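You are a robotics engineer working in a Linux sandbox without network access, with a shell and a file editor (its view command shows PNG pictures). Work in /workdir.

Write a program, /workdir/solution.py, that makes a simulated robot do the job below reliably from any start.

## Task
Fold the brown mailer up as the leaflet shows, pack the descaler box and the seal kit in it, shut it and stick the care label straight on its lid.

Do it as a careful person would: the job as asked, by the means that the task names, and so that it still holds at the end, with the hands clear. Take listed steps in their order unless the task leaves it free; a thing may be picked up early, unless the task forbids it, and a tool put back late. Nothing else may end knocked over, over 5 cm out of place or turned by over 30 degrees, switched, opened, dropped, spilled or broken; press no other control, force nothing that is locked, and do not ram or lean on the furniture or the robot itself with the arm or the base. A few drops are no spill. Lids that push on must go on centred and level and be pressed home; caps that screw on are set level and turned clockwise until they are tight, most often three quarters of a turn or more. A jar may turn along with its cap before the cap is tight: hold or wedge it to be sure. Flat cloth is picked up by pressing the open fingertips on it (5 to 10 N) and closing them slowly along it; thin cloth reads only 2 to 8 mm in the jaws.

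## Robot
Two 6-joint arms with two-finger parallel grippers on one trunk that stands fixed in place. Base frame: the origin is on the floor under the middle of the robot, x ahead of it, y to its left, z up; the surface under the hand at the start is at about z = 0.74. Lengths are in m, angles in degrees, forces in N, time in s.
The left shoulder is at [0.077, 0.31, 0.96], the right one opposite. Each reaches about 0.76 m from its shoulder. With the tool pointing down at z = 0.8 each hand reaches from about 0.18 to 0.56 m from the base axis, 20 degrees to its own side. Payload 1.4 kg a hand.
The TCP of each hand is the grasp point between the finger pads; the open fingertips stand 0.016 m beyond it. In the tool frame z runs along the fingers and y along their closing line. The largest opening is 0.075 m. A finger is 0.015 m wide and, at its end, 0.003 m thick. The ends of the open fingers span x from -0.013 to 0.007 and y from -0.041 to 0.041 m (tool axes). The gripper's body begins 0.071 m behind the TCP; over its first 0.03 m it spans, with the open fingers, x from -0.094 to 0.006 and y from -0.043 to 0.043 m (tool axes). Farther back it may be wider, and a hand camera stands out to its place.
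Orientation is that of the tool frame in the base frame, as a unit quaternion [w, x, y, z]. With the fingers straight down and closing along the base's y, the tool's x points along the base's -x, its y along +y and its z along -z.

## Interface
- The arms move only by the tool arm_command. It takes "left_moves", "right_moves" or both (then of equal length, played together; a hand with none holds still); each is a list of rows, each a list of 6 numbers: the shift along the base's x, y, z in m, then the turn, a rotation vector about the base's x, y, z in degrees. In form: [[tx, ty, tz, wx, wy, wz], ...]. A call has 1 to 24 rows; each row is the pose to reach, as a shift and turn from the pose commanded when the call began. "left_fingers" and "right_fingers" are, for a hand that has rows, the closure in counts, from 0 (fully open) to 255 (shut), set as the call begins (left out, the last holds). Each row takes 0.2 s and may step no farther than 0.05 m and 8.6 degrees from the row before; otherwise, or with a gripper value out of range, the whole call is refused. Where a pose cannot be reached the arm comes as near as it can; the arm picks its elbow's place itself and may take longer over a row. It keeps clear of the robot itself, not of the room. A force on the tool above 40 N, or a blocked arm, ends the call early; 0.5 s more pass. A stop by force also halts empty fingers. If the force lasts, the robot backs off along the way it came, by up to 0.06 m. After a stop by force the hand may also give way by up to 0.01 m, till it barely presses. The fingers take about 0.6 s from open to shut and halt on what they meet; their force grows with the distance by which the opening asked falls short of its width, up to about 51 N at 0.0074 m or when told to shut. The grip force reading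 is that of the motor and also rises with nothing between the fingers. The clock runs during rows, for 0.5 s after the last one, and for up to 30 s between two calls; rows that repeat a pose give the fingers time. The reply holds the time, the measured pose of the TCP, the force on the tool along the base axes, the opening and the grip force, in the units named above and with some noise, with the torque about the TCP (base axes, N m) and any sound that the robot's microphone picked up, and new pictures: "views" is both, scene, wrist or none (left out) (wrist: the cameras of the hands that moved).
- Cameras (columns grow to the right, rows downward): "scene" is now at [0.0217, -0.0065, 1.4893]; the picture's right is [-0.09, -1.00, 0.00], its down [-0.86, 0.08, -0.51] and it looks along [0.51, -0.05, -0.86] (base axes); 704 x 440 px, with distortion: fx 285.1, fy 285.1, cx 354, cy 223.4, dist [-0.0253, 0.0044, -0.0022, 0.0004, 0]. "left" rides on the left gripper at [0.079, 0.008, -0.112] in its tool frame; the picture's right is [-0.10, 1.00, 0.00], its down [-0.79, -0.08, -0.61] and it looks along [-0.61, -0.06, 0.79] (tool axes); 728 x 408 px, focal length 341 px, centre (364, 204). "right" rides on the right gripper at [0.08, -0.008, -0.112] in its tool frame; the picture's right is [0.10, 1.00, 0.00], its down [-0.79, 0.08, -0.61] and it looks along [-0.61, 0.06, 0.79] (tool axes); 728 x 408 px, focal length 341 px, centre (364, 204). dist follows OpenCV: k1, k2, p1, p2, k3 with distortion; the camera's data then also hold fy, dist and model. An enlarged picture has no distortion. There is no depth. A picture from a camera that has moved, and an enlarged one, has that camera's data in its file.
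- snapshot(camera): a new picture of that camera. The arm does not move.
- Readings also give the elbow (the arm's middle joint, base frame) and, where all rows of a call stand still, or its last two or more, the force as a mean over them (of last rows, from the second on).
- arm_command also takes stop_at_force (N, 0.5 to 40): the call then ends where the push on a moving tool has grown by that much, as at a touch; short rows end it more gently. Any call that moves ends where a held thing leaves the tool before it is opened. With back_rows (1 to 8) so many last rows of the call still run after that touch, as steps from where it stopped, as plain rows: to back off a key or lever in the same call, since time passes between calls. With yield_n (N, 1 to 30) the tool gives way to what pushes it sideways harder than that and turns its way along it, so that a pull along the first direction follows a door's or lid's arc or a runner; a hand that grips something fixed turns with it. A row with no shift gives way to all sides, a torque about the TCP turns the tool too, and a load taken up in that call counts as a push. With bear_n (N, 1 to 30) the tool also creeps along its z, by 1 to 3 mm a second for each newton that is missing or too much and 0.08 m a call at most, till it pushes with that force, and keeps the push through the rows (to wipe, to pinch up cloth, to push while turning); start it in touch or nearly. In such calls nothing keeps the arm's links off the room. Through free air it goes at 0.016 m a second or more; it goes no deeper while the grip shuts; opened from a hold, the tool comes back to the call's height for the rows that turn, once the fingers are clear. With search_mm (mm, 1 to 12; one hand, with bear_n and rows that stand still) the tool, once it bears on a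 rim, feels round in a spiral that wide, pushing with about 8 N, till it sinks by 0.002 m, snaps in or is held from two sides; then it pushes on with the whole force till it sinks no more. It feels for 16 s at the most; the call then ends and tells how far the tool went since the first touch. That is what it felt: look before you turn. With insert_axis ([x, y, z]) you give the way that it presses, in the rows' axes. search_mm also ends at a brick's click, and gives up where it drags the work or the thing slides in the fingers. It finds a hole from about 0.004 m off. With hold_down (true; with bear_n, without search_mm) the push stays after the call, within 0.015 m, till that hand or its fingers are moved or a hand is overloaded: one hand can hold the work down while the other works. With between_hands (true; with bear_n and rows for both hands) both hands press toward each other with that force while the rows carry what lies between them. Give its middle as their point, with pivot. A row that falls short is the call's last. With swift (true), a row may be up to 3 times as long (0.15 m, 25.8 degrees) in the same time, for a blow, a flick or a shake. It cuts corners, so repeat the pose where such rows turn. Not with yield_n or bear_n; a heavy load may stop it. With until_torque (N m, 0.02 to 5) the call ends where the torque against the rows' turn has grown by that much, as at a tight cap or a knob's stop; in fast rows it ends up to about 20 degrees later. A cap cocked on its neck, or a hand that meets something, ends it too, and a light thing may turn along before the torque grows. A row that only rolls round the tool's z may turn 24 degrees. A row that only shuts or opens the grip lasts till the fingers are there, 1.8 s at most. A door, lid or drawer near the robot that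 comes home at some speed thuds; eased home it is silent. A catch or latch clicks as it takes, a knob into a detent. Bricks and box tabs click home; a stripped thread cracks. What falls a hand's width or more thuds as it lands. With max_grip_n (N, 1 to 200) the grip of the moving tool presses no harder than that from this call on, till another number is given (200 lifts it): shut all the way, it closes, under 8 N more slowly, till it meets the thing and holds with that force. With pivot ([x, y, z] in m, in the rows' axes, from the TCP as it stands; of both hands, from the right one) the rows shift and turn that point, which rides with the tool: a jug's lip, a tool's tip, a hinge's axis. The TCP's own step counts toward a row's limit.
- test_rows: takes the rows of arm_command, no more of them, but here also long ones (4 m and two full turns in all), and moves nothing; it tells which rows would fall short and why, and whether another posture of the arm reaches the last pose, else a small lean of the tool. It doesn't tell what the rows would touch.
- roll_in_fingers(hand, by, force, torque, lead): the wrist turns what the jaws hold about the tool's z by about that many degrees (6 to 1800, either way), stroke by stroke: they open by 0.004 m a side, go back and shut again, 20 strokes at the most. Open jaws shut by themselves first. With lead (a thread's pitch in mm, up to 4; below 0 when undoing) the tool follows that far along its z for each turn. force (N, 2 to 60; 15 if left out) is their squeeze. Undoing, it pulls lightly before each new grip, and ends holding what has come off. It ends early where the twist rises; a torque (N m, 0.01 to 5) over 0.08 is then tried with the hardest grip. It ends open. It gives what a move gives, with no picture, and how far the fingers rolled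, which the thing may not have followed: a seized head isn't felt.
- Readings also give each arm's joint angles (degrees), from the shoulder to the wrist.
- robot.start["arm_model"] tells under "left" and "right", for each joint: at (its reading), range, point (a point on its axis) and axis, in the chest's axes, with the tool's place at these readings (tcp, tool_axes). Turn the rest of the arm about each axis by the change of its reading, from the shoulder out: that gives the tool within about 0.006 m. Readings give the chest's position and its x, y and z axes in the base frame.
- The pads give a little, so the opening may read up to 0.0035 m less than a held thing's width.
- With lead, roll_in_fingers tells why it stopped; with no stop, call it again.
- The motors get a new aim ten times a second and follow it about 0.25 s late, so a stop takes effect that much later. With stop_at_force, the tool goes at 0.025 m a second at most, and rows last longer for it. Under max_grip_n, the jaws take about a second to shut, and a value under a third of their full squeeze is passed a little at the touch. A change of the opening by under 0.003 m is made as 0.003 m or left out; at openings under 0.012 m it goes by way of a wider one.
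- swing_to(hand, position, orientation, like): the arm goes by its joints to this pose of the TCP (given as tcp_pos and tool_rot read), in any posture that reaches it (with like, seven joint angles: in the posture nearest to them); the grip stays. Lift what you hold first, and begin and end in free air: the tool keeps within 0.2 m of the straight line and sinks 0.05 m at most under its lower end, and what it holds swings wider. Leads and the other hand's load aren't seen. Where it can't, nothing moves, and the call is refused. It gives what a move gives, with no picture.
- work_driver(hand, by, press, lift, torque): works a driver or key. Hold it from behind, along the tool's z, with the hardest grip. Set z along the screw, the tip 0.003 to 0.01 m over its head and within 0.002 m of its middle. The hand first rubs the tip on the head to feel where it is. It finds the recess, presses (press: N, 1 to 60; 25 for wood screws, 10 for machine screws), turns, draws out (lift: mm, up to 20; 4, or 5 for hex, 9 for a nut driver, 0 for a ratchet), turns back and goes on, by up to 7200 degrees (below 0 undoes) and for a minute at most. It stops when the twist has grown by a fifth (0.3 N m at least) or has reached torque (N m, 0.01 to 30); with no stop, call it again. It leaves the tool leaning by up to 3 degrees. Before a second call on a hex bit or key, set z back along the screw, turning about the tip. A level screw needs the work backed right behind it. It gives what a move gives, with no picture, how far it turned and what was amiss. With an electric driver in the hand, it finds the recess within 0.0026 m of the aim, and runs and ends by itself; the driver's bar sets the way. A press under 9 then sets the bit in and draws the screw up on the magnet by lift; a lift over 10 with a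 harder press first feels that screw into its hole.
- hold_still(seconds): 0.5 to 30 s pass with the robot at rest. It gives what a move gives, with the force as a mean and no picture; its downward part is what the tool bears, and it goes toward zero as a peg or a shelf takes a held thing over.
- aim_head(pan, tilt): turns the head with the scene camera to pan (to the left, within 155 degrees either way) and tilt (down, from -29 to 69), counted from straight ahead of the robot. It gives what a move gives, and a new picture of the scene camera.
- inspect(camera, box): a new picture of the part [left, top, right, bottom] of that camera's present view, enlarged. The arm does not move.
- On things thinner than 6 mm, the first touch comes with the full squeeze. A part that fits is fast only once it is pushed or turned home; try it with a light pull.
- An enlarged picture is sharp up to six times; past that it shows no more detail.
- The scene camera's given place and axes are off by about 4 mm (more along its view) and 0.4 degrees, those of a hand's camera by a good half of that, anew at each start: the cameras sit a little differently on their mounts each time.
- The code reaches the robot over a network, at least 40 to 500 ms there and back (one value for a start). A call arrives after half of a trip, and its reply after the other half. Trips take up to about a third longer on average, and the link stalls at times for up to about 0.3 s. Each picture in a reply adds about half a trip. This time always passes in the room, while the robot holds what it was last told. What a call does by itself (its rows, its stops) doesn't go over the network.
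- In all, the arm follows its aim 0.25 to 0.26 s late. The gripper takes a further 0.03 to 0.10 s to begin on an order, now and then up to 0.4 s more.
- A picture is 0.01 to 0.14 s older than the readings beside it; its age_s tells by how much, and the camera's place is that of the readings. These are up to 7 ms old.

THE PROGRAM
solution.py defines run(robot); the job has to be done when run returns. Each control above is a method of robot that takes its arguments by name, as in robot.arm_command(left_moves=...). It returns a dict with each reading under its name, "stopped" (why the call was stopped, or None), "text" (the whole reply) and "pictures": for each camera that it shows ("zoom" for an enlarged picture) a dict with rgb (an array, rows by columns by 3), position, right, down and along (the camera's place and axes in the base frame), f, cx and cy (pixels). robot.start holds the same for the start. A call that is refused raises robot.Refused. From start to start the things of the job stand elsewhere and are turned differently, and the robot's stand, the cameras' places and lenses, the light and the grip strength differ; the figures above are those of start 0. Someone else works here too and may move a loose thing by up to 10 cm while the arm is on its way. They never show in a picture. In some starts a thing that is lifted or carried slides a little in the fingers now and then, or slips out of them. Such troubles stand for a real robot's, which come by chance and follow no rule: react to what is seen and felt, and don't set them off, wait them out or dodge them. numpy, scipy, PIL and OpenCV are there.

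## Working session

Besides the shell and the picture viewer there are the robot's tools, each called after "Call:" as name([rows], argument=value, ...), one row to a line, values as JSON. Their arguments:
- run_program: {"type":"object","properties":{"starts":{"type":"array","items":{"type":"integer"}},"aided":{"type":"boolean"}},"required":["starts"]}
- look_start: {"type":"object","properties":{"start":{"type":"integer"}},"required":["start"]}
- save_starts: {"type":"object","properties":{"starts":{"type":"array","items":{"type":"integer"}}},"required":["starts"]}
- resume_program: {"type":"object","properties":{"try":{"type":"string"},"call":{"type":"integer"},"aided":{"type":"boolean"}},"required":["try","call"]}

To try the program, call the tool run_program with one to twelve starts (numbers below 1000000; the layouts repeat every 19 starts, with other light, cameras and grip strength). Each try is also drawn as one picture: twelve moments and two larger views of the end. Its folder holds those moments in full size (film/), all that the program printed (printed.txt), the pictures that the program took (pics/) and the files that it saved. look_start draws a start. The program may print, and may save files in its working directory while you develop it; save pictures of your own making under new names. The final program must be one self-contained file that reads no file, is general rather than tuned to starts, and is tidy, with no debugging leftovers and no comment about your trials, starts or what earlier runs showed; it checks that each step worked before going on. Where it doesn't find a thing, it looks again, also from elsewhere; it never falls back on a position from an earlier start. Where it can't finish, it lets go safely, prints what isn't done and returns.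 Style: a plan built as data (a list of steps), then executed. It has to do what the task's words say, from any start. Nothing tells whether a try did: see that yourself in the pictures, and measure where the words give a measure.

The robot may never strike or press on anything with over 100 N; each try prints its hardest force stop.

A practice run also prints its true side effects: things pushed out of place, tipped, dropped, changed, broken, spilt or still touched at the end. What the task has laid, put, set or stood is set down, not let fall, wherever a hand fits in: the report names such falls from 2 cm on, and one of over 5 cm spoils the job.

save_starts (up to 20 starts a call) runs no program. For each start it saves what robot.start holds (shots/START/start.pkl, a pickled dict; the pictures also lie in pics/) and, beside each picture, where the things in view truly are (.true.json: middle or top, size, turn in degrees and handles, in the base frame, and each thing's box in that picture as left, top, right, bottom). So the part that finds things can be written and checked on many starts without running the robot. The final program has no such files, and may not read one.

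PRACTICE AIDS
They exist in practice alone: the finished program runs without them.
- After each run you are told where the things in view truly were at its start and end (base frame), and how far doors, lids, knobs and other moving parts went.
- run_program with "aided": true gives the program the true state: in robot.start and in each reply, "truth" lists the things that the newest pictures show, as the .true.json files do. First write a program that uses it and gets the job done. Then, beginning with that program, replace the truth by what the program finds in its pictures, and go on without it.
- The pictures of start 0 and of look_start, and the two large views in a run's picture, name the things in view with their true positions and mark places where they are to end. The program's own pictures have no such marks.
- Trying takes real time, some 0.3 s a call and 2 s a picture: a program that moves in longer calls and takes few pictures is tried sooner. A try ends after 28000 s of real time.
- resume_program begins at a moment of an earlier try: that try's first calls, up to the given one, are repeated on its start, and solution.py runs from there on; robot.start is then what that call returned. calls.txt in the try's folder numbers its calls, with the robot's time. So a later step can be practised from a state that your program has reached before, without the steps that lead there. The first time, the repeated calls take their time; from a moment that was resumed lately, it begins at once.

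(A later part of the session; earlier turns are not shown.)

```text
truly, at the end (base frame, m): brown mailer middle [0.33, -0.107, 0.741], turned -94.0 degrees; descaler box middle [0.275, 0.246, 0.757], turned -111.0 degrees; brown mailer inside top [0.334, -0.107, 0.742], turned -94.0 degrees; seal kit middle [0.355, 0.22, 0.757], turned -106.0 degrees; care label middle [0.315, -0.427, 0.878], turned -99.0 degrees; label feeder middle [0.381, -0.437, 0.777], turned -99.0 degrees; brown mailer right inner wall middle [0.318, -0.278, 0.741], turned to -0.0 degrees (shut 90.0, open 0.0); brown mailer right wall top middle [0.32, -0.248, 0.741], turned to -0.0 degrees (shut 90.0, open 0.0); brown mailer right outer wall middle [0.323, -0.216, 0.741], turned to 0.0 degrees (shut 90.0, open 0.0); brown mailer right front ear middle [0.25, -0.2, 0.741], turned to -0.0 degrees (shut 90.0, open 0.0); trim ring middle [0.481, 0.44, 0.758], turned -90.0 degrees; brown mailer right back ear middle [0.396, -0.21, 0.741], turned to 0.1 degrees (shut 90.0, open 0.0); trim ring middle [0.481, 0.37, 0.758], turned -90.0 degrees; care set board middle [0.315, 0.233, 0.744], turned -108.0 degrees; panel dial middle [0.529, 0.44, 0.756], turned -90.0 degrees; brown mailer right lid wing middle [0.473, -0.211, 0.741], turned to 0.1 degrees (shut 90.0, open 0.0)
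truly, parts that move: brown mailer right outer wall turns from 90 (shut) to 0 (open) degrees: -0 at the start, -0 to -0 on the way, 0 at the end; brown mailer right back ear turns from 90 (shut) to 0 (open) degrees: 0 at the start, 0 to 0.1 on the way, 0.1 at the end; brown mailer right wall top turns from 90 (shut) to 0 (open) degrees: -0 at the start, -0 to -0 on the way, -0 at the end; brown mailer back wall turns from 90 (shut) to 0 (open) degrees: -0 at the start, -0 to -0 on the way, 0 at the end; brown mailer right front ear turns from 90 (shut) to 0 (open) degrees: -0 at the start, -0 to -0 on the way, -0 at the end; brown mailer right inner wall turns from 90 (shut) to 0 (open) degrees: -0 at the start, -0 to -0 on the way, -0 at the end; brown mailer left front ear turns from 90 (shut) to 0 (open) degrees: -0 at the start, -0 to -0 on the way, 0 at the end; brown mailer right lid wing turns from 90 (shut) to 0 (open) degrees: 0 at the start, 0 to 0.1 on the way, 0.1 at the end
7] e[-3.3 -4.5  0.3] s0.92 
true up the scene camera
  #10 [ 333.6 -109.2  -93.8] e[ 3.6 -2.2  0.2] s0.91 
measure the arms roughly
 cal 4.1>0.1 cal 2.8>0.3 cal 1.2>0.5 cal 0.8>0.6 touch 0.1>0.9  #26 [ 333.6 -109.2  -93.8] e[ 3.6 -2.2  0.2] s0.91 
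 cal 20.5>1.1 cal 8.0>0.5 cal 1.5>0.4 cal 2.6>0.7 touch 1.6>1.1  #40 [ 333.6 -109.1  -93.8] e[ 3.6 -2.1  0.2] s0.91 
  label [ 5.1 -2.   0. ] 0.3 78 0.88
MOVED

============================================================================================================================================================================================================================================================================================================================================================================================================================================================================================================================================================================================================================================================================================================================================================================================================================================================================================================================================================================================================================================================================================================================================================================================================================================================================================================================================================================================================================================================================================================================================================================================================================================================================================================================================================================================================================================================================================================================================================================
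 DONE calls 53 real 93 sim 119.5 clicks 0 retries [] (28, 28) err 2,-2 | w26 L0,0 y0 t0 | w26 L0,2 y0 t0 | w17 L1,4 y0 t0 | w17 L0,1 y0 t0 | w8 L1,3 y0 t0 | w8 L0,2 y0 t0 | w0 L-6,63 y0 t28

start 324: the program ran to its end; ended at 120 s after 55 calls; force stops 0; side effects: cs label is still touched; picture: runs/117_start324/film.png
truly, at the start (base frame, m): brown mailer middle [0.408, -0.038, 0.741], turned -104.0 degrees; descaler box middle [0.562, 0.267, 0.757], turned 16.0 degrees; brown mailer inside top [0.412, -0.039, 0.742], turned -104.0 degrees; seal kit middle [0.535, 0.347, 0.757], turned 21.0 degrees; care label middle [0.431, -0.333, 0.815], turned -98.0 degrees; brown mailer right front ear middle [0.314, -0.116, 0.741], turned to -0.0 degrees (shut 90.0, open 0.0); brown mailer front wall middle [0.336, -0.021, 0.741], turned to 0.0 degrees (shut 90.0, open 0.0); brown mailer right outer wall middle [0.382, -0.145, 0.741], turned to -0.0 degrees (shut 90.0, open 0.0); brown mailer right wall top middle [0.375, -0.176, 0.741], turned to -0.0 degrees (shut 90.0, open 0.0); brown mailer right inner wall middle [0.368, -0.205, 0.741], turned to -0.0 degrees (shut 90.0, open 0.0); brown mailer right back ear middle [0.456, -0.151, 0.741], turned to 0.0 degrees (shut 90.0, open 0.0); brown mailer back wall middle [0.481, -0.056, 0.741], turned to -0.0 degrees (shut 90.0, open 0.0); brown mailer left front ear middle [0.36, 0.074, 0.741], turned to -0.0 degrees (shut 90.0, open 0.0); brown mailer left outer wall middle [0.434, 0.069, 0.741], turned to -0.0 degrees (shut 90.0, open 0.0); brown mailer left wall top middle [0.442, 0.099, 0.741], turned to -0.0 degrees (shut 90.0, open 0.0); brown mailer left back ear middle [0.503, 0.04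, 0.741], turned to 0.0 degrees (shut 90.0, open 0.0)
truly, at the end (base frame, m): brown mailer middle [0.409, -0.039, 0.741], turned -104.0 degrees; descaler box middle [0.562, 0.267, 0.757], turned 16.0 degrees; brown mailer inside top [0.412, -0.04, 0.742], turned -104.0 degrees; seal kit middle [0.535, 0.347, 0.757], turned 21.0 degrees; care label middle [0.426, -0.333, 0.88], turned -99.0 degrees; label feeder middle [0.491, -0.342, 0.777], turned -98.0 degrees; brown mailer right inner wall middle [0.368, -0.206, 0.741], turned to -0.0 degrees (shut 90.0, open 0.0); brown mailer right wall top middle [0.375, -0.176, 0.741], turned to -0.0 degrees (shut 90.0, open 0.0); brown mailer right back ear middle [0.456, -0.151, 0.741], turned to 0.0 degrees (shut 90.0, open 0.0); brown mailer right outer wall middle [0.383, -0.145, 0.741], turned to 0.0 degrees (shut 90.0, open 0.0); brown mailer right lid wing middle [0.531, -0.165, 0.741], turned to -0.0 degrees (shut 90.0, open 0.0); brown mailer right front ear middle [0.314, -0.117, 0.741], turned to 0.0 degrees (shut 90.0, open 0.0); brown mailer back wall middle [0.482, -0.056, 0.741], turned to 0.0 degrees (shut 90.0, open 0.0); brown mailer lid middle [0.553, -0.074, 0.741], turned to 0.0 degrees (shut 90.0, open 0.0); brown mailer front wall middle [0.336, -0.021, 0.741], turned to 0.0 degrees (shut 90.0, open 0.0); trim ring middle [0.581, 0.47, 0.758], turned -90.0 degrees
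truly, parts that move: brown mailer right front ear turns from 90 (shut) to 0 (open) degrees: -0 at the start, -0 to -0 on the way, 0 at the end; brown mailer front wall turns from 90 (shut) to 0 (open) degrees: 0 at the start, 0 to 0 on the way, 0 at the end; brown mailer right outer wall turns from 90 (shut) to 0 (open) degrees: -0 at the start, -0 to -0 on the way, 0 at the end; brown mailer right wall top turns from 90 (shut) to 0 (open) degrees: -0 at the start, -0 to -0 on the way, -0 at the end; brown mailer right inner wall turns from 90 (shut) to 0 (open) degrees: -0 at the start, -0 to -0 on the way, -0 at the end; brown mailer right back ear turns from 90 (shut) to 0 (open) degrees: 0 at the start, 0 to 0 on the way, 0 at the end; brown mailer back wall turns from 90 (shut) to 0 (open) degrees: -0 at the start, -0 to -0 on the way, 0 at the end; brown mailer left front ear turns from 90 (shut) to 0 (open) degrees: -0 at the start, -0 to -0 on the way, 0 at the end
4  6.3 -0.1] s0.94 
true up the scene camera
  #10 [ 404.9  -38.9 -103.9] e[-3.1 -0.9  0.1] s0.95 
measure the arms roughly
 cal 7.5>0.0 cal 2.0>0.2 cal 1.9>0.6 cal 1.9>0.7 touch -0.7>0.8  #26 [ 405.   -39.  -103.9] e[-3.  -1.   0.1] s0.95 
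 cal 6.0>0.1 cal 10.9>0.7 cal 1.3>0.6 cal 2.5>1.1 touch -0.6>0.9  #41 [ 405.3  -39.3 -103.9] e[-3.7 -0.3  0.1] s0.95 
  label [ 4.7 -0.8  0. ] 0.4 78 0.86
MOVED

============================================================================================================================================================================================================================================================================================================================================================================================================================================================================================================================================================================================================================================================================================================================================================================================================================================================================================================================================================================================================================================================================================================================================================================================================================================================================================================================================================================================================================================================================================================================================================================================================================================================================================================================================================================================================================================================================================================================================================================
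 DONE calls 55 real 95 sim 119.9 clicks 0 retries [] (28, 22) err 2,2 | w26 L0,0 y0 t0 | w26 L0,2 y0 t0 | w17 L0,4 y0 t2 | w17 L-1,0 y0 t15 | w8 L1,4 y-1 t3 | w8 L-0,0 y-1 t10 | w0 L-5,65 y-1 t23

start 340: the program ran to its end; ended at 125 s after 54 calls; force stops 0; side effects: cs label is still touched; picture: runs/117_start340/film.png
truly, at the start (base frame, m): brown mailer middle [0.433, 0.087, 0.741], turned -122.0 degrees; descaler box middle [0.391, 0.391, 0.757], turned -149.0 degrees; brown mailer inside top [0.437, 0.085, 0.742], turned -122.0 degrees; seal kit middle [0.438, 0.321, 0.757], turned -144.0 degrees; care label middle [0.471, -0.325, 0.815], turned -95.0 degrees; care set board middle [0.414, 0.356, 0.744], turned -146.0 degrees; brown mailer right inner wall middle [0.342, -0.059, 0.741], turned to -0.0 degrees (shut 90.0, open 0.0); brown mailer right wall top middle [0.359, -0.033, 0.741], turned to -0.0 degrees (shut 90.0, open 0.0); brown mailer right front ear middle [0.319, 0.042, 0.741], turned to -0.0 degrees (shut 90.0, open 0.0); brown mailer right outer wall middle [0.375, -0.007, 0.741], turned to -0.0 degrees (shut 90.0, open 0.0); brown mailer left front ear middle [0.423, 0.209, 0.741], turned to -0.0 degrees (shut 90.0, open 0.0); brown mailer right back ear middle [0.444, -0.035, 0.741], turned to 0.0 degrees (shut 90.0, open 0.0); brown mailer left inner wall middle [0.524, 0.233, 0.741], turned to -0.0 degrees (shut 90.0, open 0.0); brown mailer left wall top middle [0.508, 0.207, 0.741], turned to -0.0 degrees (shut 90.0, open 0.0); brown mailer left outer wall middle [0.492, 0.18, 0.741], turned to -0.0 degrees (shut 90.0, open 0.0); brown mailer front wall middle [0.37, 0.126, 0.741], turned to 0.0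 degrees (shut 90.0, open 0.0)
truly, at the end (base frame, m): brown mailer middle [0.434, 0.086, 0.741], turned -122.0 degrees; descaler box middle [0.391, 0.391, 0.757], turned -149.0 degrees; brown mailer inside top [0.437, 0.084, 0.742], turned -122.0 degrees; seal kit middle [0.438, 0.321, 0.757], turned -144.0 degrees; care label middle [0.466, -0.325, 0.884], turned -95.0 degrees; label feeder middle [0.531, -0.33, 0.777], turned -95.0 degrees; care set board middle [0.414, 0.356, 0.744], turned -146.0 degrees; brown mailer right lid wing middle [0.511, -0.072, 0.741], turned to 0.0 degrees (shut 90.0, open 0.0); brown mailer right inner wall middle [0.343, -0.06, 0.741], turned to -0.0 degrees (shut 90.0, open 0.0); brown mailer right back ear middle [0.444, -0.036, 0.741], turned to 0.0 degrees (shut 90.0, open 0.0); brown mailer right wall top middle [0.359, -0.034, 0.741], turned to 0.3 degrees (shut 90.0, open 0.0); trim ring middle [0.581, 0.47, 0.758], turned -90.0 degrees; brown mailer right outer wall middle [0.376, -0.007, 0.741], turned to 0.0 degrees (shut 90.0, open 0.0); brown mailer left front ear middle [0.424, 0.208, 0.741], turned to 0.0 degrees (shut 90.0, open 0.0); trim ring middle [0.581, 0.54, 0.758], turned -90.0 degrees; brown mailer tuck flap middle [0.62, -0.03, 0.741], turned to -0.0 degrees (shut 90.0, open 0.0)
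truly, parts that move: brown mailer right inner wall turns from 90 (shut) to 0 (open) degrees: -0 at the start, -0 to -0 on the way, -0 at the end; brown mailer right wall top turns from 90 (shut) to 0 (open) degrees: -0 at the start, -0 to 0.3 on the way, 0.3 at the end; brown mailer right front ear turns from 90 (shut) to 0 (open) degrees: -0 at the start, -0 to -0 on the way, 0 at the end; brown mailer right outer wall turns from 90 (shut) to 0 (open) degrees: -0 at the start, -0 to -0 on the way, 0 at the end; brown mailer left front ear turns from 90 (shut) to 0 (open) degrees: -0 at the start, -0 to -0 on the way, 0 at the end; brown mailer right back ear turns from 90 (shut) to 0 (open) degrees: 0 at the start, 0 to 0 on the way, 0 at the end; brown mailer left inner wall turns from 90 (shut) to 0 (open) degrees: -0 at the start, -0 to -0 on the way, -0 at the end; brown mailer left wall top turns from 90 (shut) to 0 (open) degrees: -0 at the start, -0 to -0 on the way, -0 at the end
 e[-0.8  1.1 -0.3] s0.89 
true up the scene camera
  #10 [ 434.9   83.8 -122.2] e[ 1.9 -3.2 -0.2] s0.96 
measure the arms roughly
 cal 3.6>0.0 cal 4.5>0.4 cal 2.6>0.2 cal 2.6>0.6 touch 1.6>1.1  #24 [ 434.9   83.8 -122.2] e[ 1.9 -3.2 -0.2] s0.96 
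 cal 9.7>0.0 cal 8.9>0.5 cal 1.8>0.3 cal 0.6>0.3 touch -0.9>0.9  #40 [ 435.4   83.3 -122.1] e[ 1.4 -2.7 -0.1] s0.94 
  label [ 3.8 -2.8  0. ] 3.7 77 0.67
MOVED

============================================================================================================================================================================================================================================================================================================================================================================================================================================================================================================================================================================================================================================================================================================================================================================================================================================================================================================================================================================================================================================================================================================================================================================================================================================================================================================================================================================================================================================================================================================================================================================================================================================================================================================================================================================================================================================================================================================================================================================
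 DONE calls 54 real 98 sim 125.3 clicks 0 retries [] (28, 16) err 2,2 | w26 L0,0 y0 t0 | w26 L0,2 y0 t0 | w17 L0,3 y0 t5 | w17 L-0,0 y0 t10 | w8 L-0,4 y0 t7 | w8 L-1,0 y0 t7 | w0 L-4,69 y0 t3
```

```bash
cd /workdir && ls && wc -l src/*.py && cat mk.sh
```

```text
__pycache__
b.sh
exp
last.sh
lib
mk.sh
pe.sh
pe2.sh
pics
runs
scratch
shots
solution.py
src
start0
tools
   222 src/a_geometry.py
   158 src/b_arm.py
   228 src/c_motion.py
   318 src/d_vision.py
   476 src/e_moves.py
   241 src/f_room.py
   515 src/g_job.py
   128 src/z_dev.py
  2286 total
#!/bin/bash
# mk.sh [resume.pkl] [from] [until] [experiment.py]  -> development solution.py
cd /workdir; cat src/[a-y]_*.py src/z_dev.py > solution.py
python3 - "$1" "$2" "$3" >> solution.py <<'P'
import sys; print(f"RESUME, FROM, UNTIL, PAD = {sys.argv[1]!r}, {sys.argv[2]!r}, {sys.argv[3]!r}, {__import__("os").environ.get("PAD", 0)}")
P
[ -n "$4" ] && cat "$4" >> solution.py
python3 -c "exec(open('/workdir/solution.py').read())"
```

```bash
cd /workdir && cat src/g_job.py
```

```text
# ---------------------------------------------------------------- the job

TRIES = 3
PARKED = Way((470, 270, 190), aim())
TABLE_AREA = grid([190, 780], [-560, 560], [0])
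HEAD_AIMS = (0, 60), (-15, 55), (15, 55), (0, 68)
PINKNESS = {"descaler box": -1, "seal kit": 1}
# Postures from which a hand camera looks at the blank: yaw, tilt, lean and the camera's height.
VIEWS = ((0, 15, -10, 240), (60, 35, 5, 220), (20, 0, -25, 200), (100, 10, -25, 210), (-30, 30, 0, 210),
         (130, 25, 10, 220), (80, -15, 0, 210), (30, -10, 15, 220), (0, 40, -20, 190), (90, 35, -15, 200),
         (-40, 15, -20, 200), (45, 20, -30, 200))


Holder = namedtuple("Holder", "side hold frame")
Grasp = namedtuple("Grasp", "frame bottom lean")


class Job:
    def __init__(self, robot):
        self.rig = Rig(robot)
        self.head = self.scene = self.table = self.room = self.board = self.frame = self.holder = self.stages = self.placed = None
        self.scene_error, self.angles, self.locked = np.zeros(6), {}, set()

    def attempt(self, step):
        """Does a step, and after trouble begins it afresh."""
        for failures in range(TRIES):
            try:
                if failures:
                    self.begin_afresh()
                return step.action(self, *step.arguments)
            except Trouble as trouble:
                if failures == TRIES - 1:
                    raise
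                print(f"Trying again to {step.task}, as {trouble}.")

    def begin_afresh(self):
        self.back_off()
        if self.angles:
            self.look()
            self.slide(self.stages)
            self.take_places()
        else:
            self.survey()

    def back_off(self):
        """The working hands let go and draw back along their fingers, then a holding hand rises, and both are parked."""
        for side in HAND:
            tcp, tool, _ = self.rig.state(side, AHEAD)
            here, back = (Way(*for_hand(Way(tcp + tool @ (FINGERTIP - distance * Z), tool), side)[:2]) for distance in (0, 60))
            if here.at[2] < 190 and not (self.holder and self.holder.side == side):
                with suppress(Trouble):
                    self.rig.play([move(side, [here], min(self.rig.opening(side) + 22, OPEN), wait=2, grip=200)], AHEAD)
                    self.rig.play([move(side, [back], step=10)], AHEAD)
        self.holder = None
        self.park()

    # Looking

    def zoom(self, points):
        pixels, size = self.scene.project(points), self.scene.rgb.shape[1::-1]
        box = np.clip([pixels.min(0) - 6, pixels.max(0) + 6], 0, size).astype(int).ravel().tolist()
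        return View.of(self.rig.call("inspect", camera="scene", box=box)["pictures"]["zoom"]).moved(self.scene_error)

    def close_up(self, frame, *angle_sets):
        corners = np.vstack([face for angles in angle_sets for face in mailer_faces(frame, angles)])
        return self.zoom(np.vstack([corners + shift for shift in grid([-15, 15], [-15, 15], [0])]))

    def park(self, *sides):
        for side in sides or HAND:
            if self.rig.state(side, AHEAD)[0][2] < 125:
                with suppress(OutOfReach):
                    self.rig.play([move(side, [110])], AHEAD)
            self.rig.travel(side, PARKED, AHEAD)

    def in_the_way(self):
        """Balls that stand for what may hide the card: the arms, and the label once the lid is shut."""
        balls = [ball for side in HAND for ball in self.rig.arms[side].balls(self.rig.read_joints(side))]
        return balls + [(self.frame.out(LABEL_ON_LID + u * X), 34) for u in (-24, 0, 24) if self.angles.get("lid", 0) > 80]

    def look(self, aims=()):
        """Measures where the mailer lies and how the creases stand that were meant to move; seeks it if it has been moved."""
        expected = {**self.angles, **{name: aims[name].usual for name in aims}}
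        for _ in range(4):
            before, view = self.frame, self.close_up(self.frame, self.angles, expected)
            setting = self.table, self.room.on_table, self.in_the_way(), before
            self.frame, angles, fill = find_mailer(view, *setting, expected, list(aims), self.locked)
            if fill < .2:
                self.frame = find_moved_mailer(self.zoom(TABLE_AREA), *setting, self.angles)
            elif self.frame.gap_to(before) < 15:
                self.angles = angles
                return
        raise Trouble("the mailer is not to be seen")

    def aim_head(self, pan, tilt):
        if self.head != (pan, tilt):
            self.head = pan, tilt
            self.scene = View.of(self.rig.call("aim_head", pan=pan, tilt=tilt)["pictures"]["scene"])
            self.table = table_hue(self.scene)

    def survey(self):
        """Finds the blank and everything that stands about it."""
        self.park()
        for head in HEAD_AIMS:
            self.aim_head(*head)
            wide = self.zoom(TABLE_AREA)
            blank = find_blank(wide, self.table)
            if blank.share > .45:
                break
        else:
            raise Trouble("the blank is not to be seen")
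        self.frame = blank.frame
        self.map_room(wide)
        self.look()

    def map_room(self, view):
        found = [find_goods_on_table(view, self.table, pinkness) for pinkness in PINKNESS.values()]
        goods, label = [each.frame for each in found if each.share > .42], find_label(view, self.table)
        self.room = Room(view, self.table, mailer_faces(self.frame, self.angles), goods, label.frame if label.share > .6 else None)

    def seek(self, what, find, least_share):
        """Looks over the table for a thing, and again with the head turned where it is not found."""
        home = self.head
        for head in (home, *HEAD_AIMS):
            self.aim_head(*head)
            found = find(self.zoom(TABLE_AREA))
            if found.share > least_share:
                self.aim_head(*home)
                return found.frame
            self.park()
        raise Trouble(f"the {what} is not to be seen")

    def seek_goods(self, name):
        return self.seek(name, lambda view: find_goods_on_table(view, self.table, PINKNESS[name]), .42)

    def hand_view(self, side):
        return self.rig.arms[side].true_view(self.rig.hand_view(side), self.rig.read_joints(side))

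    def true_up_scene_camera(self):
        """The blank's known shape tells how the scene camera is tilted."""
        view = self.close_up(self.frame, {})
        fit = fit_rim(lit_warmth(view), .06, lambda values: (view.moved(values[3:]), mailer_faces(Frame(*values[:3]), {})),
                      np.r_[self.frame.pose, np.zeros(6)], vec(50, 50, 10, 3, 3, 4, .3, .3, .3), (4, 3))
        self.scene_error = fit.values[3:]
        self.survey()

    def calibrate(self, count):
        """Each hand looks at the blank from several sides and touches it, which shows where the hand truly is."""
        for side in HAND:
            arm = self.rig.arms[side]
            for _ in range(3):
                before, learnt = self.frame, (arm.errors, arm.sightings, arm.touches)
                seen = self.sight_blank(side, count)
                if seen >= count / 2:
                    self.touch_blank(side)
                self.park(side)
                self.look()
                if self.frame.gap_to(before) < 2 and seen >= count / 2:
                    break
                arm.errors, arm.sightings, arm.touches = learnt
                self.survey()
            else:
                raise Trouble(f"the {HAND[side]} hand camera does not show the blank")

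    def sight_blank(self, side, count):
        arm, seen = self.rig.arms[side], 0
        middle = AHEAD.into(self.frame.out(BLANK_MIDDLE)) * (side, 1, 1)
        for *posture, height in VIEWS:
            tool = aim(*posture)
            sight_line = tool @ (-.35, 0, .94)
            tip = middle + sight_line * height / sight_line[2] - tool @ (80, 0, -128)
            ways = [Way(tip + shift, tool) for shift in ((0, 0, 0), (30, -25, 0), (60, -50, 0), (0, 30, 0))]
            ways = [way for way in ways if self.room.hand_margins(arm, poses_of([move(side, [way])], side), AHEAD).min() > 8]
            if ways and seen < count:
                self.rig.travel(side, ways[0], AHEAD)
                seen += arm.sight(self.rig.hand_view(side), self.rig.read_joints(side), mailer_faces(self.frame, {}))
        return seen

    def touch_blank(self, side):
        pin = self.room.best_pin(self.rig.arms, side, self.frame, 7)
        self.rig.go_and_play(pin[:2], AHEAD)
        self.rig.arms[side].touch(self.rig.read_joints(side))
        self.rig.play(pin[2:], AHEAD)

    # Making room

    def shove_board(self, stages):
        """The board with the goods is pushed a little aside where it lies on the blank or crowds the work."""
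        def shoved():
            board = board_under([self.seek_goods(name) for name in PINKNESS])
            self.board = self.board or board
            return not board or np.linalg.norm(board.origin - self.board.origin) > SHOVE / 2

        arms = self.rig.arms
        if shoved() or not (edge := self.room.edge_to_shove(arms, self.board, self.frame, stages)):
            return
        for height in (2, 0):
            pin = self.room.best_pin(arms, RIGHT, self.frame, 15)
            self.rig.go_and_play(pin[:2], AHEAD)
            self.rig.go_and_play(self.room.best_shove(arms, edge, height)[1], edge)
            self.rig.play(pin[2:], AHEAD)
            self.survey()
            if shoved():
                return
        raise Trouble("the board does not give way")

    def slide(self, stages):
        """Slides the mailer to where the hands have room for the next of these stages."""
        self.stages = stages
        for _ in range(3):
            goal, least = self.room.work_place(self.rig.arms, stages, self.frame)

            def good_enough():
                return self.room.work_strain(self.rig.arms, stages, self.frame) < max(1.15 * least + .25, .8) or self.frame.gap_to(goal) < 5

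            if good_enough() or self.rolled_walls() == 1:
                break
            self.release()
            for _ in range(10):
                before = self.frame
                self.slide_toward(goal, stages[0].rim)
                if good_enough() or self.frame.gap_to(before) < 2:
                    break
            if self.angles:
                self.take_places()
            else:
                self.survey()
        self.placed = self.frame

    def slide_toward(self, goal, rim):
        if self.rolled_walls():
            self.rig.go_and_play(carrying(self.frame, goal, -30), self.frame)
            self.frame = goal
        else:
            path = self.room.slide_path(rim, self.frame, goal)
            path = path[:max(2, sum(self.frame.gap_to(frame) < 70 for frame in path))]
            self.rig.go_and_play(self.room.best_stroke(self.rig.arms, path, not self.angles), AHEAD)
            self.frame = path[-1]
        self.look()

    def take_places(self):
        for side in HAND:
            self.rig.travel(side, resting(), self.frame)

    # Folding

    def hold(self, side, hold):
        """Has one hand hold the mailer down, and sets it anew wherever the mailer has shifted."""
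        for outward in (0, 1.5, -1):
            if self.frame.gap_to(self.placed) > 20:
                self.slide(self.stages)
            if (self.holder and self.holder[:2] == (side, hold) and self.frame.gap_to(self.holder.frame) < 4
                    and self.rig.height_over_aim(side) > -hold.give):
                return
            self.release()
            self.rig.play(hold_down(side, hold._replace(at=hold.at + outward * X)), self.frame)
            self.holder = Holder(side, hold, self.frame)
            self.look()

    def lift_holder(self):
        self.rig.play(let_go(*self.holder[:2]), self.holder.frame)
        self.holder = None

    def release(self):
        if self.holder:
            self.lift_holder()
            self.look()

    def fold(self, side, script, hold, aims):
        """One hand works on the card while the other holds it, till its creases stand within their aims."""
        if script is pry_front and self.room.front_overhang(self.frame) > 0:
            script = lift_overhanging_front
        for _ in range(3):
            self.hold(-side, hold)
            self.rig.play(script(side), self.frame)
            self.look(aims)
            amiss = [name for name, aim in aims.items() if not aim.least <= self.angles[name] <= aim.most]
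            if not amiss:
                return
        raise Trouble(f"the {amiss[0]} does not stay where it was folded")

    def roll(self, side):
        """Rolls a side wall over the ears until its tab is heard to click home."""
        self.hold(-side, IN_TRAY)
        clicks = self.rig.clicks
        self.rig.play(roll_side_wall(side), self.frame)
        if self.rig.opening(side) < 4.2:
            self.rig.play(leave_side_wall(side), self.frame)
            raise Trouble("the jaws have not caught the double wall")
        for grip in (10, 15, 15, 22):
            self.rig.play(drag_side_wall(side, grip), self.frame)
            if self.rig.clicks > clicks:
                break
            self.release()
        self.rig.play(leave_side_wall(side), self.frame)
        if self.rig.clicks == clicks:
            raise Trouble("its tab does not click into the floor")
        self.locked.update(["front wall", "back wall"], (part(name, side) for name in SIDE_WALL))
        self.angles = {**self.angles, **dict.fromkeys(self.locked, 90)}
        self.look()

    def rolled_walls(self):
        return sum(part("outer wall", side) in self.locked for side in HAND)

    def shut(self, side):
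        """Shuts the lid, and feels by the pressing finger that nothing holds it up."""
        self.hold(-side, ON_WALL_TOP)
        self.rig.play(shut_lid(side), self.frame)
        self.lift_holder()
        for push in (5, 16):
            self.rig.play(press_lid(side, push), self.frame)
            if shut := self.rig.height_over_aim(side) < 4.5:
                break
        self.rig.play(leave_lid(side), self.frame)
        self.look({"lid": Aim(85, 90, 100), "tuck flap": Aim(72, 90, 200)})
        if not shut or self.angles["lid"] < 83 or self.angles["tuck flap"] < 72:
            raise Trouble("the lid does not stay shut")

    # Packing

    def lies_in_tray(self, name):
        """Where one of the goods lies in the tray, in the mailer's frame, if it does."""
        view = self.close_up(self.frame, self.angles)
        front_wall = dict(zip(PANELS, mailer_faces(self.frame, self.angles)))["front wall"]
        found = find_goods(view, self.table, PINKNESS[name], self.frame.origin + 2 * HALF_CARD * Z, 70,
                           hidden=cv2.dilate(cover(view, [front_wall]), np.ones((7, 7))))
        return self.frame.into(found.frame.origin) if found.share > .25 else None

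    def pack(self, name, u):
        self.release()
        for _ in range(5):
            if self.frame.gap_to(self.placed) > 20:
                self.slide(self.stages)
            grasp = self.pick_up(name)
            if not grasp:
                continue
            if grasp.lean > -20:
                # Only a leaning hand fits in before the lid, so the goods go first to where the hand can lean.
                self.rig.go_and_play(set_goods_down(LEFT, 0, grasp.lean), self.room.free_spot(self.rig.arms, self.frame, grasp.lean))
                continue
            try:
                self.rig.play(bring_goods(LEFT, u), self.frame)
                self.rig.play(put_goods(LEFT, u), self.frame)
            except Trouble:
                self.park(LEFT)
                self.rig.go_and_play(set_goods_down(LEFT, grasp.bottom, grasp.lean), grasp.frame)
                raise
            self.look()
            if self.lies_in_tray(name) is not None:
                return
        raise Trouble(f"the {name} could not be put into the tray")

    def pick_up(self, name):
        """Returns where and how the left hand took one of the goods, if it has got hold of it."""
        def awkwardness(frame, lean):
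            return self.room.hand_strain(self.rig.arms, take_goods(LEFT, BOARD.height, lean), frame, True) + lean / 20

        self.park(LEFT)
        goods = self.seek_goods(name)
        frame, lean = min(((goods.shifted(0, 0, way), lean) for way in (90, -90) for lean in (-33, -27, -21, -8, 0, 8)),
                          key=lambda choice: awkwardness(*choice))
        self.rig.go_and_play([move(LEFT, [over_goods(100, lean), over_goods(45, lean)], 66)], frame)
        found = find_goods(self.hand_view(LEFT), self.table, PINKNESS[name], frame.origin + BOARD.height * Z, 40, 6)
        if found.share < .4 or np.linalg.norm(found.frame.origin - frame.origin) > 25:
            return None
        frame = Frame(*found.frame.origin[:2], frame.yaw + wrap(found.frame.yaw + 90 - frame.yaw, 180))
        bottom = BOARD.height * (found.bottom > 2)
        self.rig.play(take_goods(LEFT, bottom, lean), frame)
        return self.rig.opening(LEFT) > 40 and Grasp(frame, bottom, lean)

    def square_goods(self):
        """Goods that lie close to a side wall would stop the lid's wing."""
        for name in PINKNESS:
            for _ in range(3):
                place = self.lies_in_tray(name)
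                if place is None:
                    raise Trouble(f"the {name} is not in the tray")
                if abs(place[0]) < 35:
                    break
                self.rig.play(nudge_goods(LEFT if place[0] > 0 else RIGHT), self.frame)
                self.look()

    # Labelling

    def stick_label(self):
        self.release()
        for _ in range(4):
            self.park()
            label = self.seek("care label", lambda view: find_label(view, self.table), .65)
            grip, place = self.room.label_grip_and_place(self.rig.arms, label, self.frame)
            if self.frame.gap_to(place) > 8:
                self.rig.go_and_play(carrying(self.frame, place), self.frame)
                self.frame = place
                self.park()
                self.look()
            if self.peel_label(grip, label):
                self.rig.go_and_play(grip.lay(LABEL_ON_LID), self.frame)
                self.park(RIGHT)
                if self.label_on_lid():
                    return
        raise Trouble("the label could not be taken off its feeder")

    def peel_label(self, grip, label):
        self.rig.go_and_play(grip.approach(FEEDER.height * Z), label)
        found = refind_label(self.hand_view(RIGHT), label, FEEDER.height, 5)
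        if found.share < .45 or found.frame.gap_to(label) > 20:
            self.rig.play([move(RIGHT, [140])], label)
            return False
        self.rig.play(grip.peel(found.bottom * Z), found.frame)
        left = refind_label(self.hand_view(RIGHT), found.frame, found.bottom, 1)
        return left.share < .5 or left.frame.gap_to(found.frame) > 10

    def label_on_lid(self):
        """How the label lies on the lid, in the mailer's frame, if it does."""
        self.look()
        found = refind_label(self.close_up(self.frame, self.angles), self.frame.shifted(*LABEL_ON_LID[:2]), LABEL_ON_LID[2], .1)
        return found.share > .4 and Frame(*self.frame.into(found.frame.origin)[:2], found.frame.yaw - self.frame.yaw)

    def press_label(self):
        label = self.label_on_lid()
        if label:
            self.rig.play(press_label(LEFT, label.origin + LABEL_ON_LID[2] * Z), self.frame)
            label = self.label_on_lid()
        if not label or abs(label.yaw) > 6 or (np.abs(label.origin[:2]) > (35, 22)).any():
            raise Trouble("the label does not lie straight on the lid")


SIDE_WALL = ("front ear", "back ear", "outer wall", "wall top", "inner wall")
Step = namedtuple("Step", "task action arguments moves", defaults=((), []))
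Aim = namedtuple("Aim", "least usual most")


def folding(task, side, script, hold, aims):
    """A fold by one hand; aims give the least, the usual and the greatest angle for the creases that move."""
    aims = {name if name in PANELS else part(name, side): Aim(*aim) for name, aim in aims.items()}
    return Step(task, Job.fold, (side, script, hold, aims), script(side) + hold_down(-side, hold))


def rolling(task, side):
    return Step(task, Job.roll, (side,), roll_side_wall(side) + hold_down(-side, IN_TRAY))


def packing(task, name, u):
    return Step(task, Job.pack, (name, u), put_goods(LEFT, u))


def stage(rim, steps):
    """What these steps take up on the table, and every pose that they take the hands through."""
    return Stage(rim, {side: poses_of([each for step in steps for each in step.moves], side) for side in HAND})


ANY = (-90, 0, 200)
RAISING = [
    folding("pry up the left side flap", LEFT, pry_side, ON_FLOOR, {"inner wall": (8, 14, 40)}),
    folding("pry up the right side flap", RIGHT, pry_side, ON_FLOOR, {"inner wall": (8, 14, 40)}),
    folding("pry up the front wall", RIGHT, pry_front, ON_FLOOR, {"front wall": (8, 16, 40)}),
    folding("pry up the right lid wing", RIGHT, pry_wing, ON_FLOOR, {"lid wing": (8, 14, 40)}),
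    folding("raise the lid", RIGHT, raise_lid, BEFORE_LID, {"back wall": (10, 34, 60)}),
    folding("fold up the back wall", RIGHT, crease_back_wall, ON_OUTER_WALL,
            {"back wall": (65, 90, 110), "lid": ANY, "lid wing": (-90, 27, 90), "left back ear": (-90, -15, 90), "right back ear": (-90, -15, 90)}),
    folding("straighten the right lid wing", RIGHT, straighten_wing, ON_OUTER_WALL, {"lid wing": (-25, -8, 8), "back wall": (50, 90, 110), "lid": ANY}),
]
WALLING = [
    folding("fold up the front wall", RIGHT, crease_front_wall, ON_OUTER_WALL, {"front wall": (70, 90, 110), "left front ear": (-90, -20, 90), "right front ear": (-90, -20, 90)}),
    folding("fold in the right back ear", RIGHT, fold_back_ear, ON_OUTER_WALL, {"back ear": (70, 95, 130), "back wall": (50, 78, 110)}),
    folding("fold in the right front ear", RIGHT, fold_front_ear, ON_OUTER_WALL, {"front ear": (70, 95, 130), "front wall": (50, 84, 110)}),
    folding("fold in the left back ear", LEFT, fold_back_ear, ON_OUTER_WALL, {"back ear": (70, 95, 130), "back wall": (50, 78, 110)}),
    folding("fold in the left front ear", LEFT, fold_front_ear, ON_OUTER_WALL, {"front ear": (70, 95, 130), "front wall": (50, 84, 110)}),
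    folding("set the back wall upright", LEFT, right_back_wall, ON_OUTER_WALL, {"back wall": (50, 87, 110), "lid": ANY}),
    rolling("roll the left side wall", LEFT),
    rolling("roll the right side wall", RIGHT),
]
CLOSING = [
    packing("pack the descaler box", "descaler box", -28),
    packing("pack the seal kit", "seal kit", 28),
    Step("square the goods in the tray", Job.square_goods),
    folding("turn the left lid wing forward", LEFT, start_wing, ON_WALL_TOP, {"lid wing": (22, 54, 125), "lid": ANY}),
    folding("fold in the left lid wing", LEFT, fold_wing, ON_WALL_TOP, {"lid wing": (80, 97, 125), "lid": ANY}),
    folding("turn the right lid wing forward", RIGHT, start_wing, ON_WALL_TOP, {"lid wing": (22, 54, 125), "lid": ANY}),
    folding("fold in the right lid wing", RIGHT, fold_wing, ON_WALL_TOP, {"lid wing": (80, 97, 125), "lid": ANY}),
    folding("crease the tuck flap", RIGHT, crease_tuck_flap, ON_WALL_TOP, {"tuck flap": (20, 44, 90), "lid": ANY}),
    Step("shut the lid", Job.shut, (RIGHT,), shut_lid(RIGHT) + press_lid(RIGHT, 0) + leave_lid(RIGHT) + hold_down(LEFT, ON_WALL_TOP)),
]
STAGES = [stage(BLANK_RIM, RAISING), stage(LID_UP_RIM, WALLING), stage(TRAY_RIM, CLOSING)]
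PLAN = [
    Step("find the blank", Job.survey),
    Step("true up the scene camera", Job.true_up_scene_camera),
    Step("measure the arms roughly", Job.calibrate, (4,)),
    Step("clear the board out of the way", Job.shove_board, (STAGES[1:2],)),
    Step("slide the blank to where both hands reach it", Job.slide, (STAGES,)),
    Step("measure the arms", Job.calibrate, (8,)),
    Step("bring the hands to the blank", Job.take_places),
    *RAISING,
    Step("make room for folding the walls", Job.slide, (STAGES[1:],)),
    *WALLING,
    Step("make room for packing and shutting", Job.slide, (STAGES[2:],)),
    *CLOSING,
    Step("stick the label on the lid", Job.stick_label),
    Step("press the label on", Job.press_label),
    Step("take the hands away", Job.park),
]


def run(robot):
    job = Job(robot)
    for number, step in enumerate(PLAN):
        try:
            job.attempt(step)
        except (Trouble, ValueError, cv2.error) as trouble:
            with suppress(Trouble):
                job.back_off()
            print(f"Stopped, as {trouble}. Not done: {'; '.join(step.task for step in PLAN[number:])}.")
            return
    print("The mailer is folded, packed, shut and labelled.")
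```

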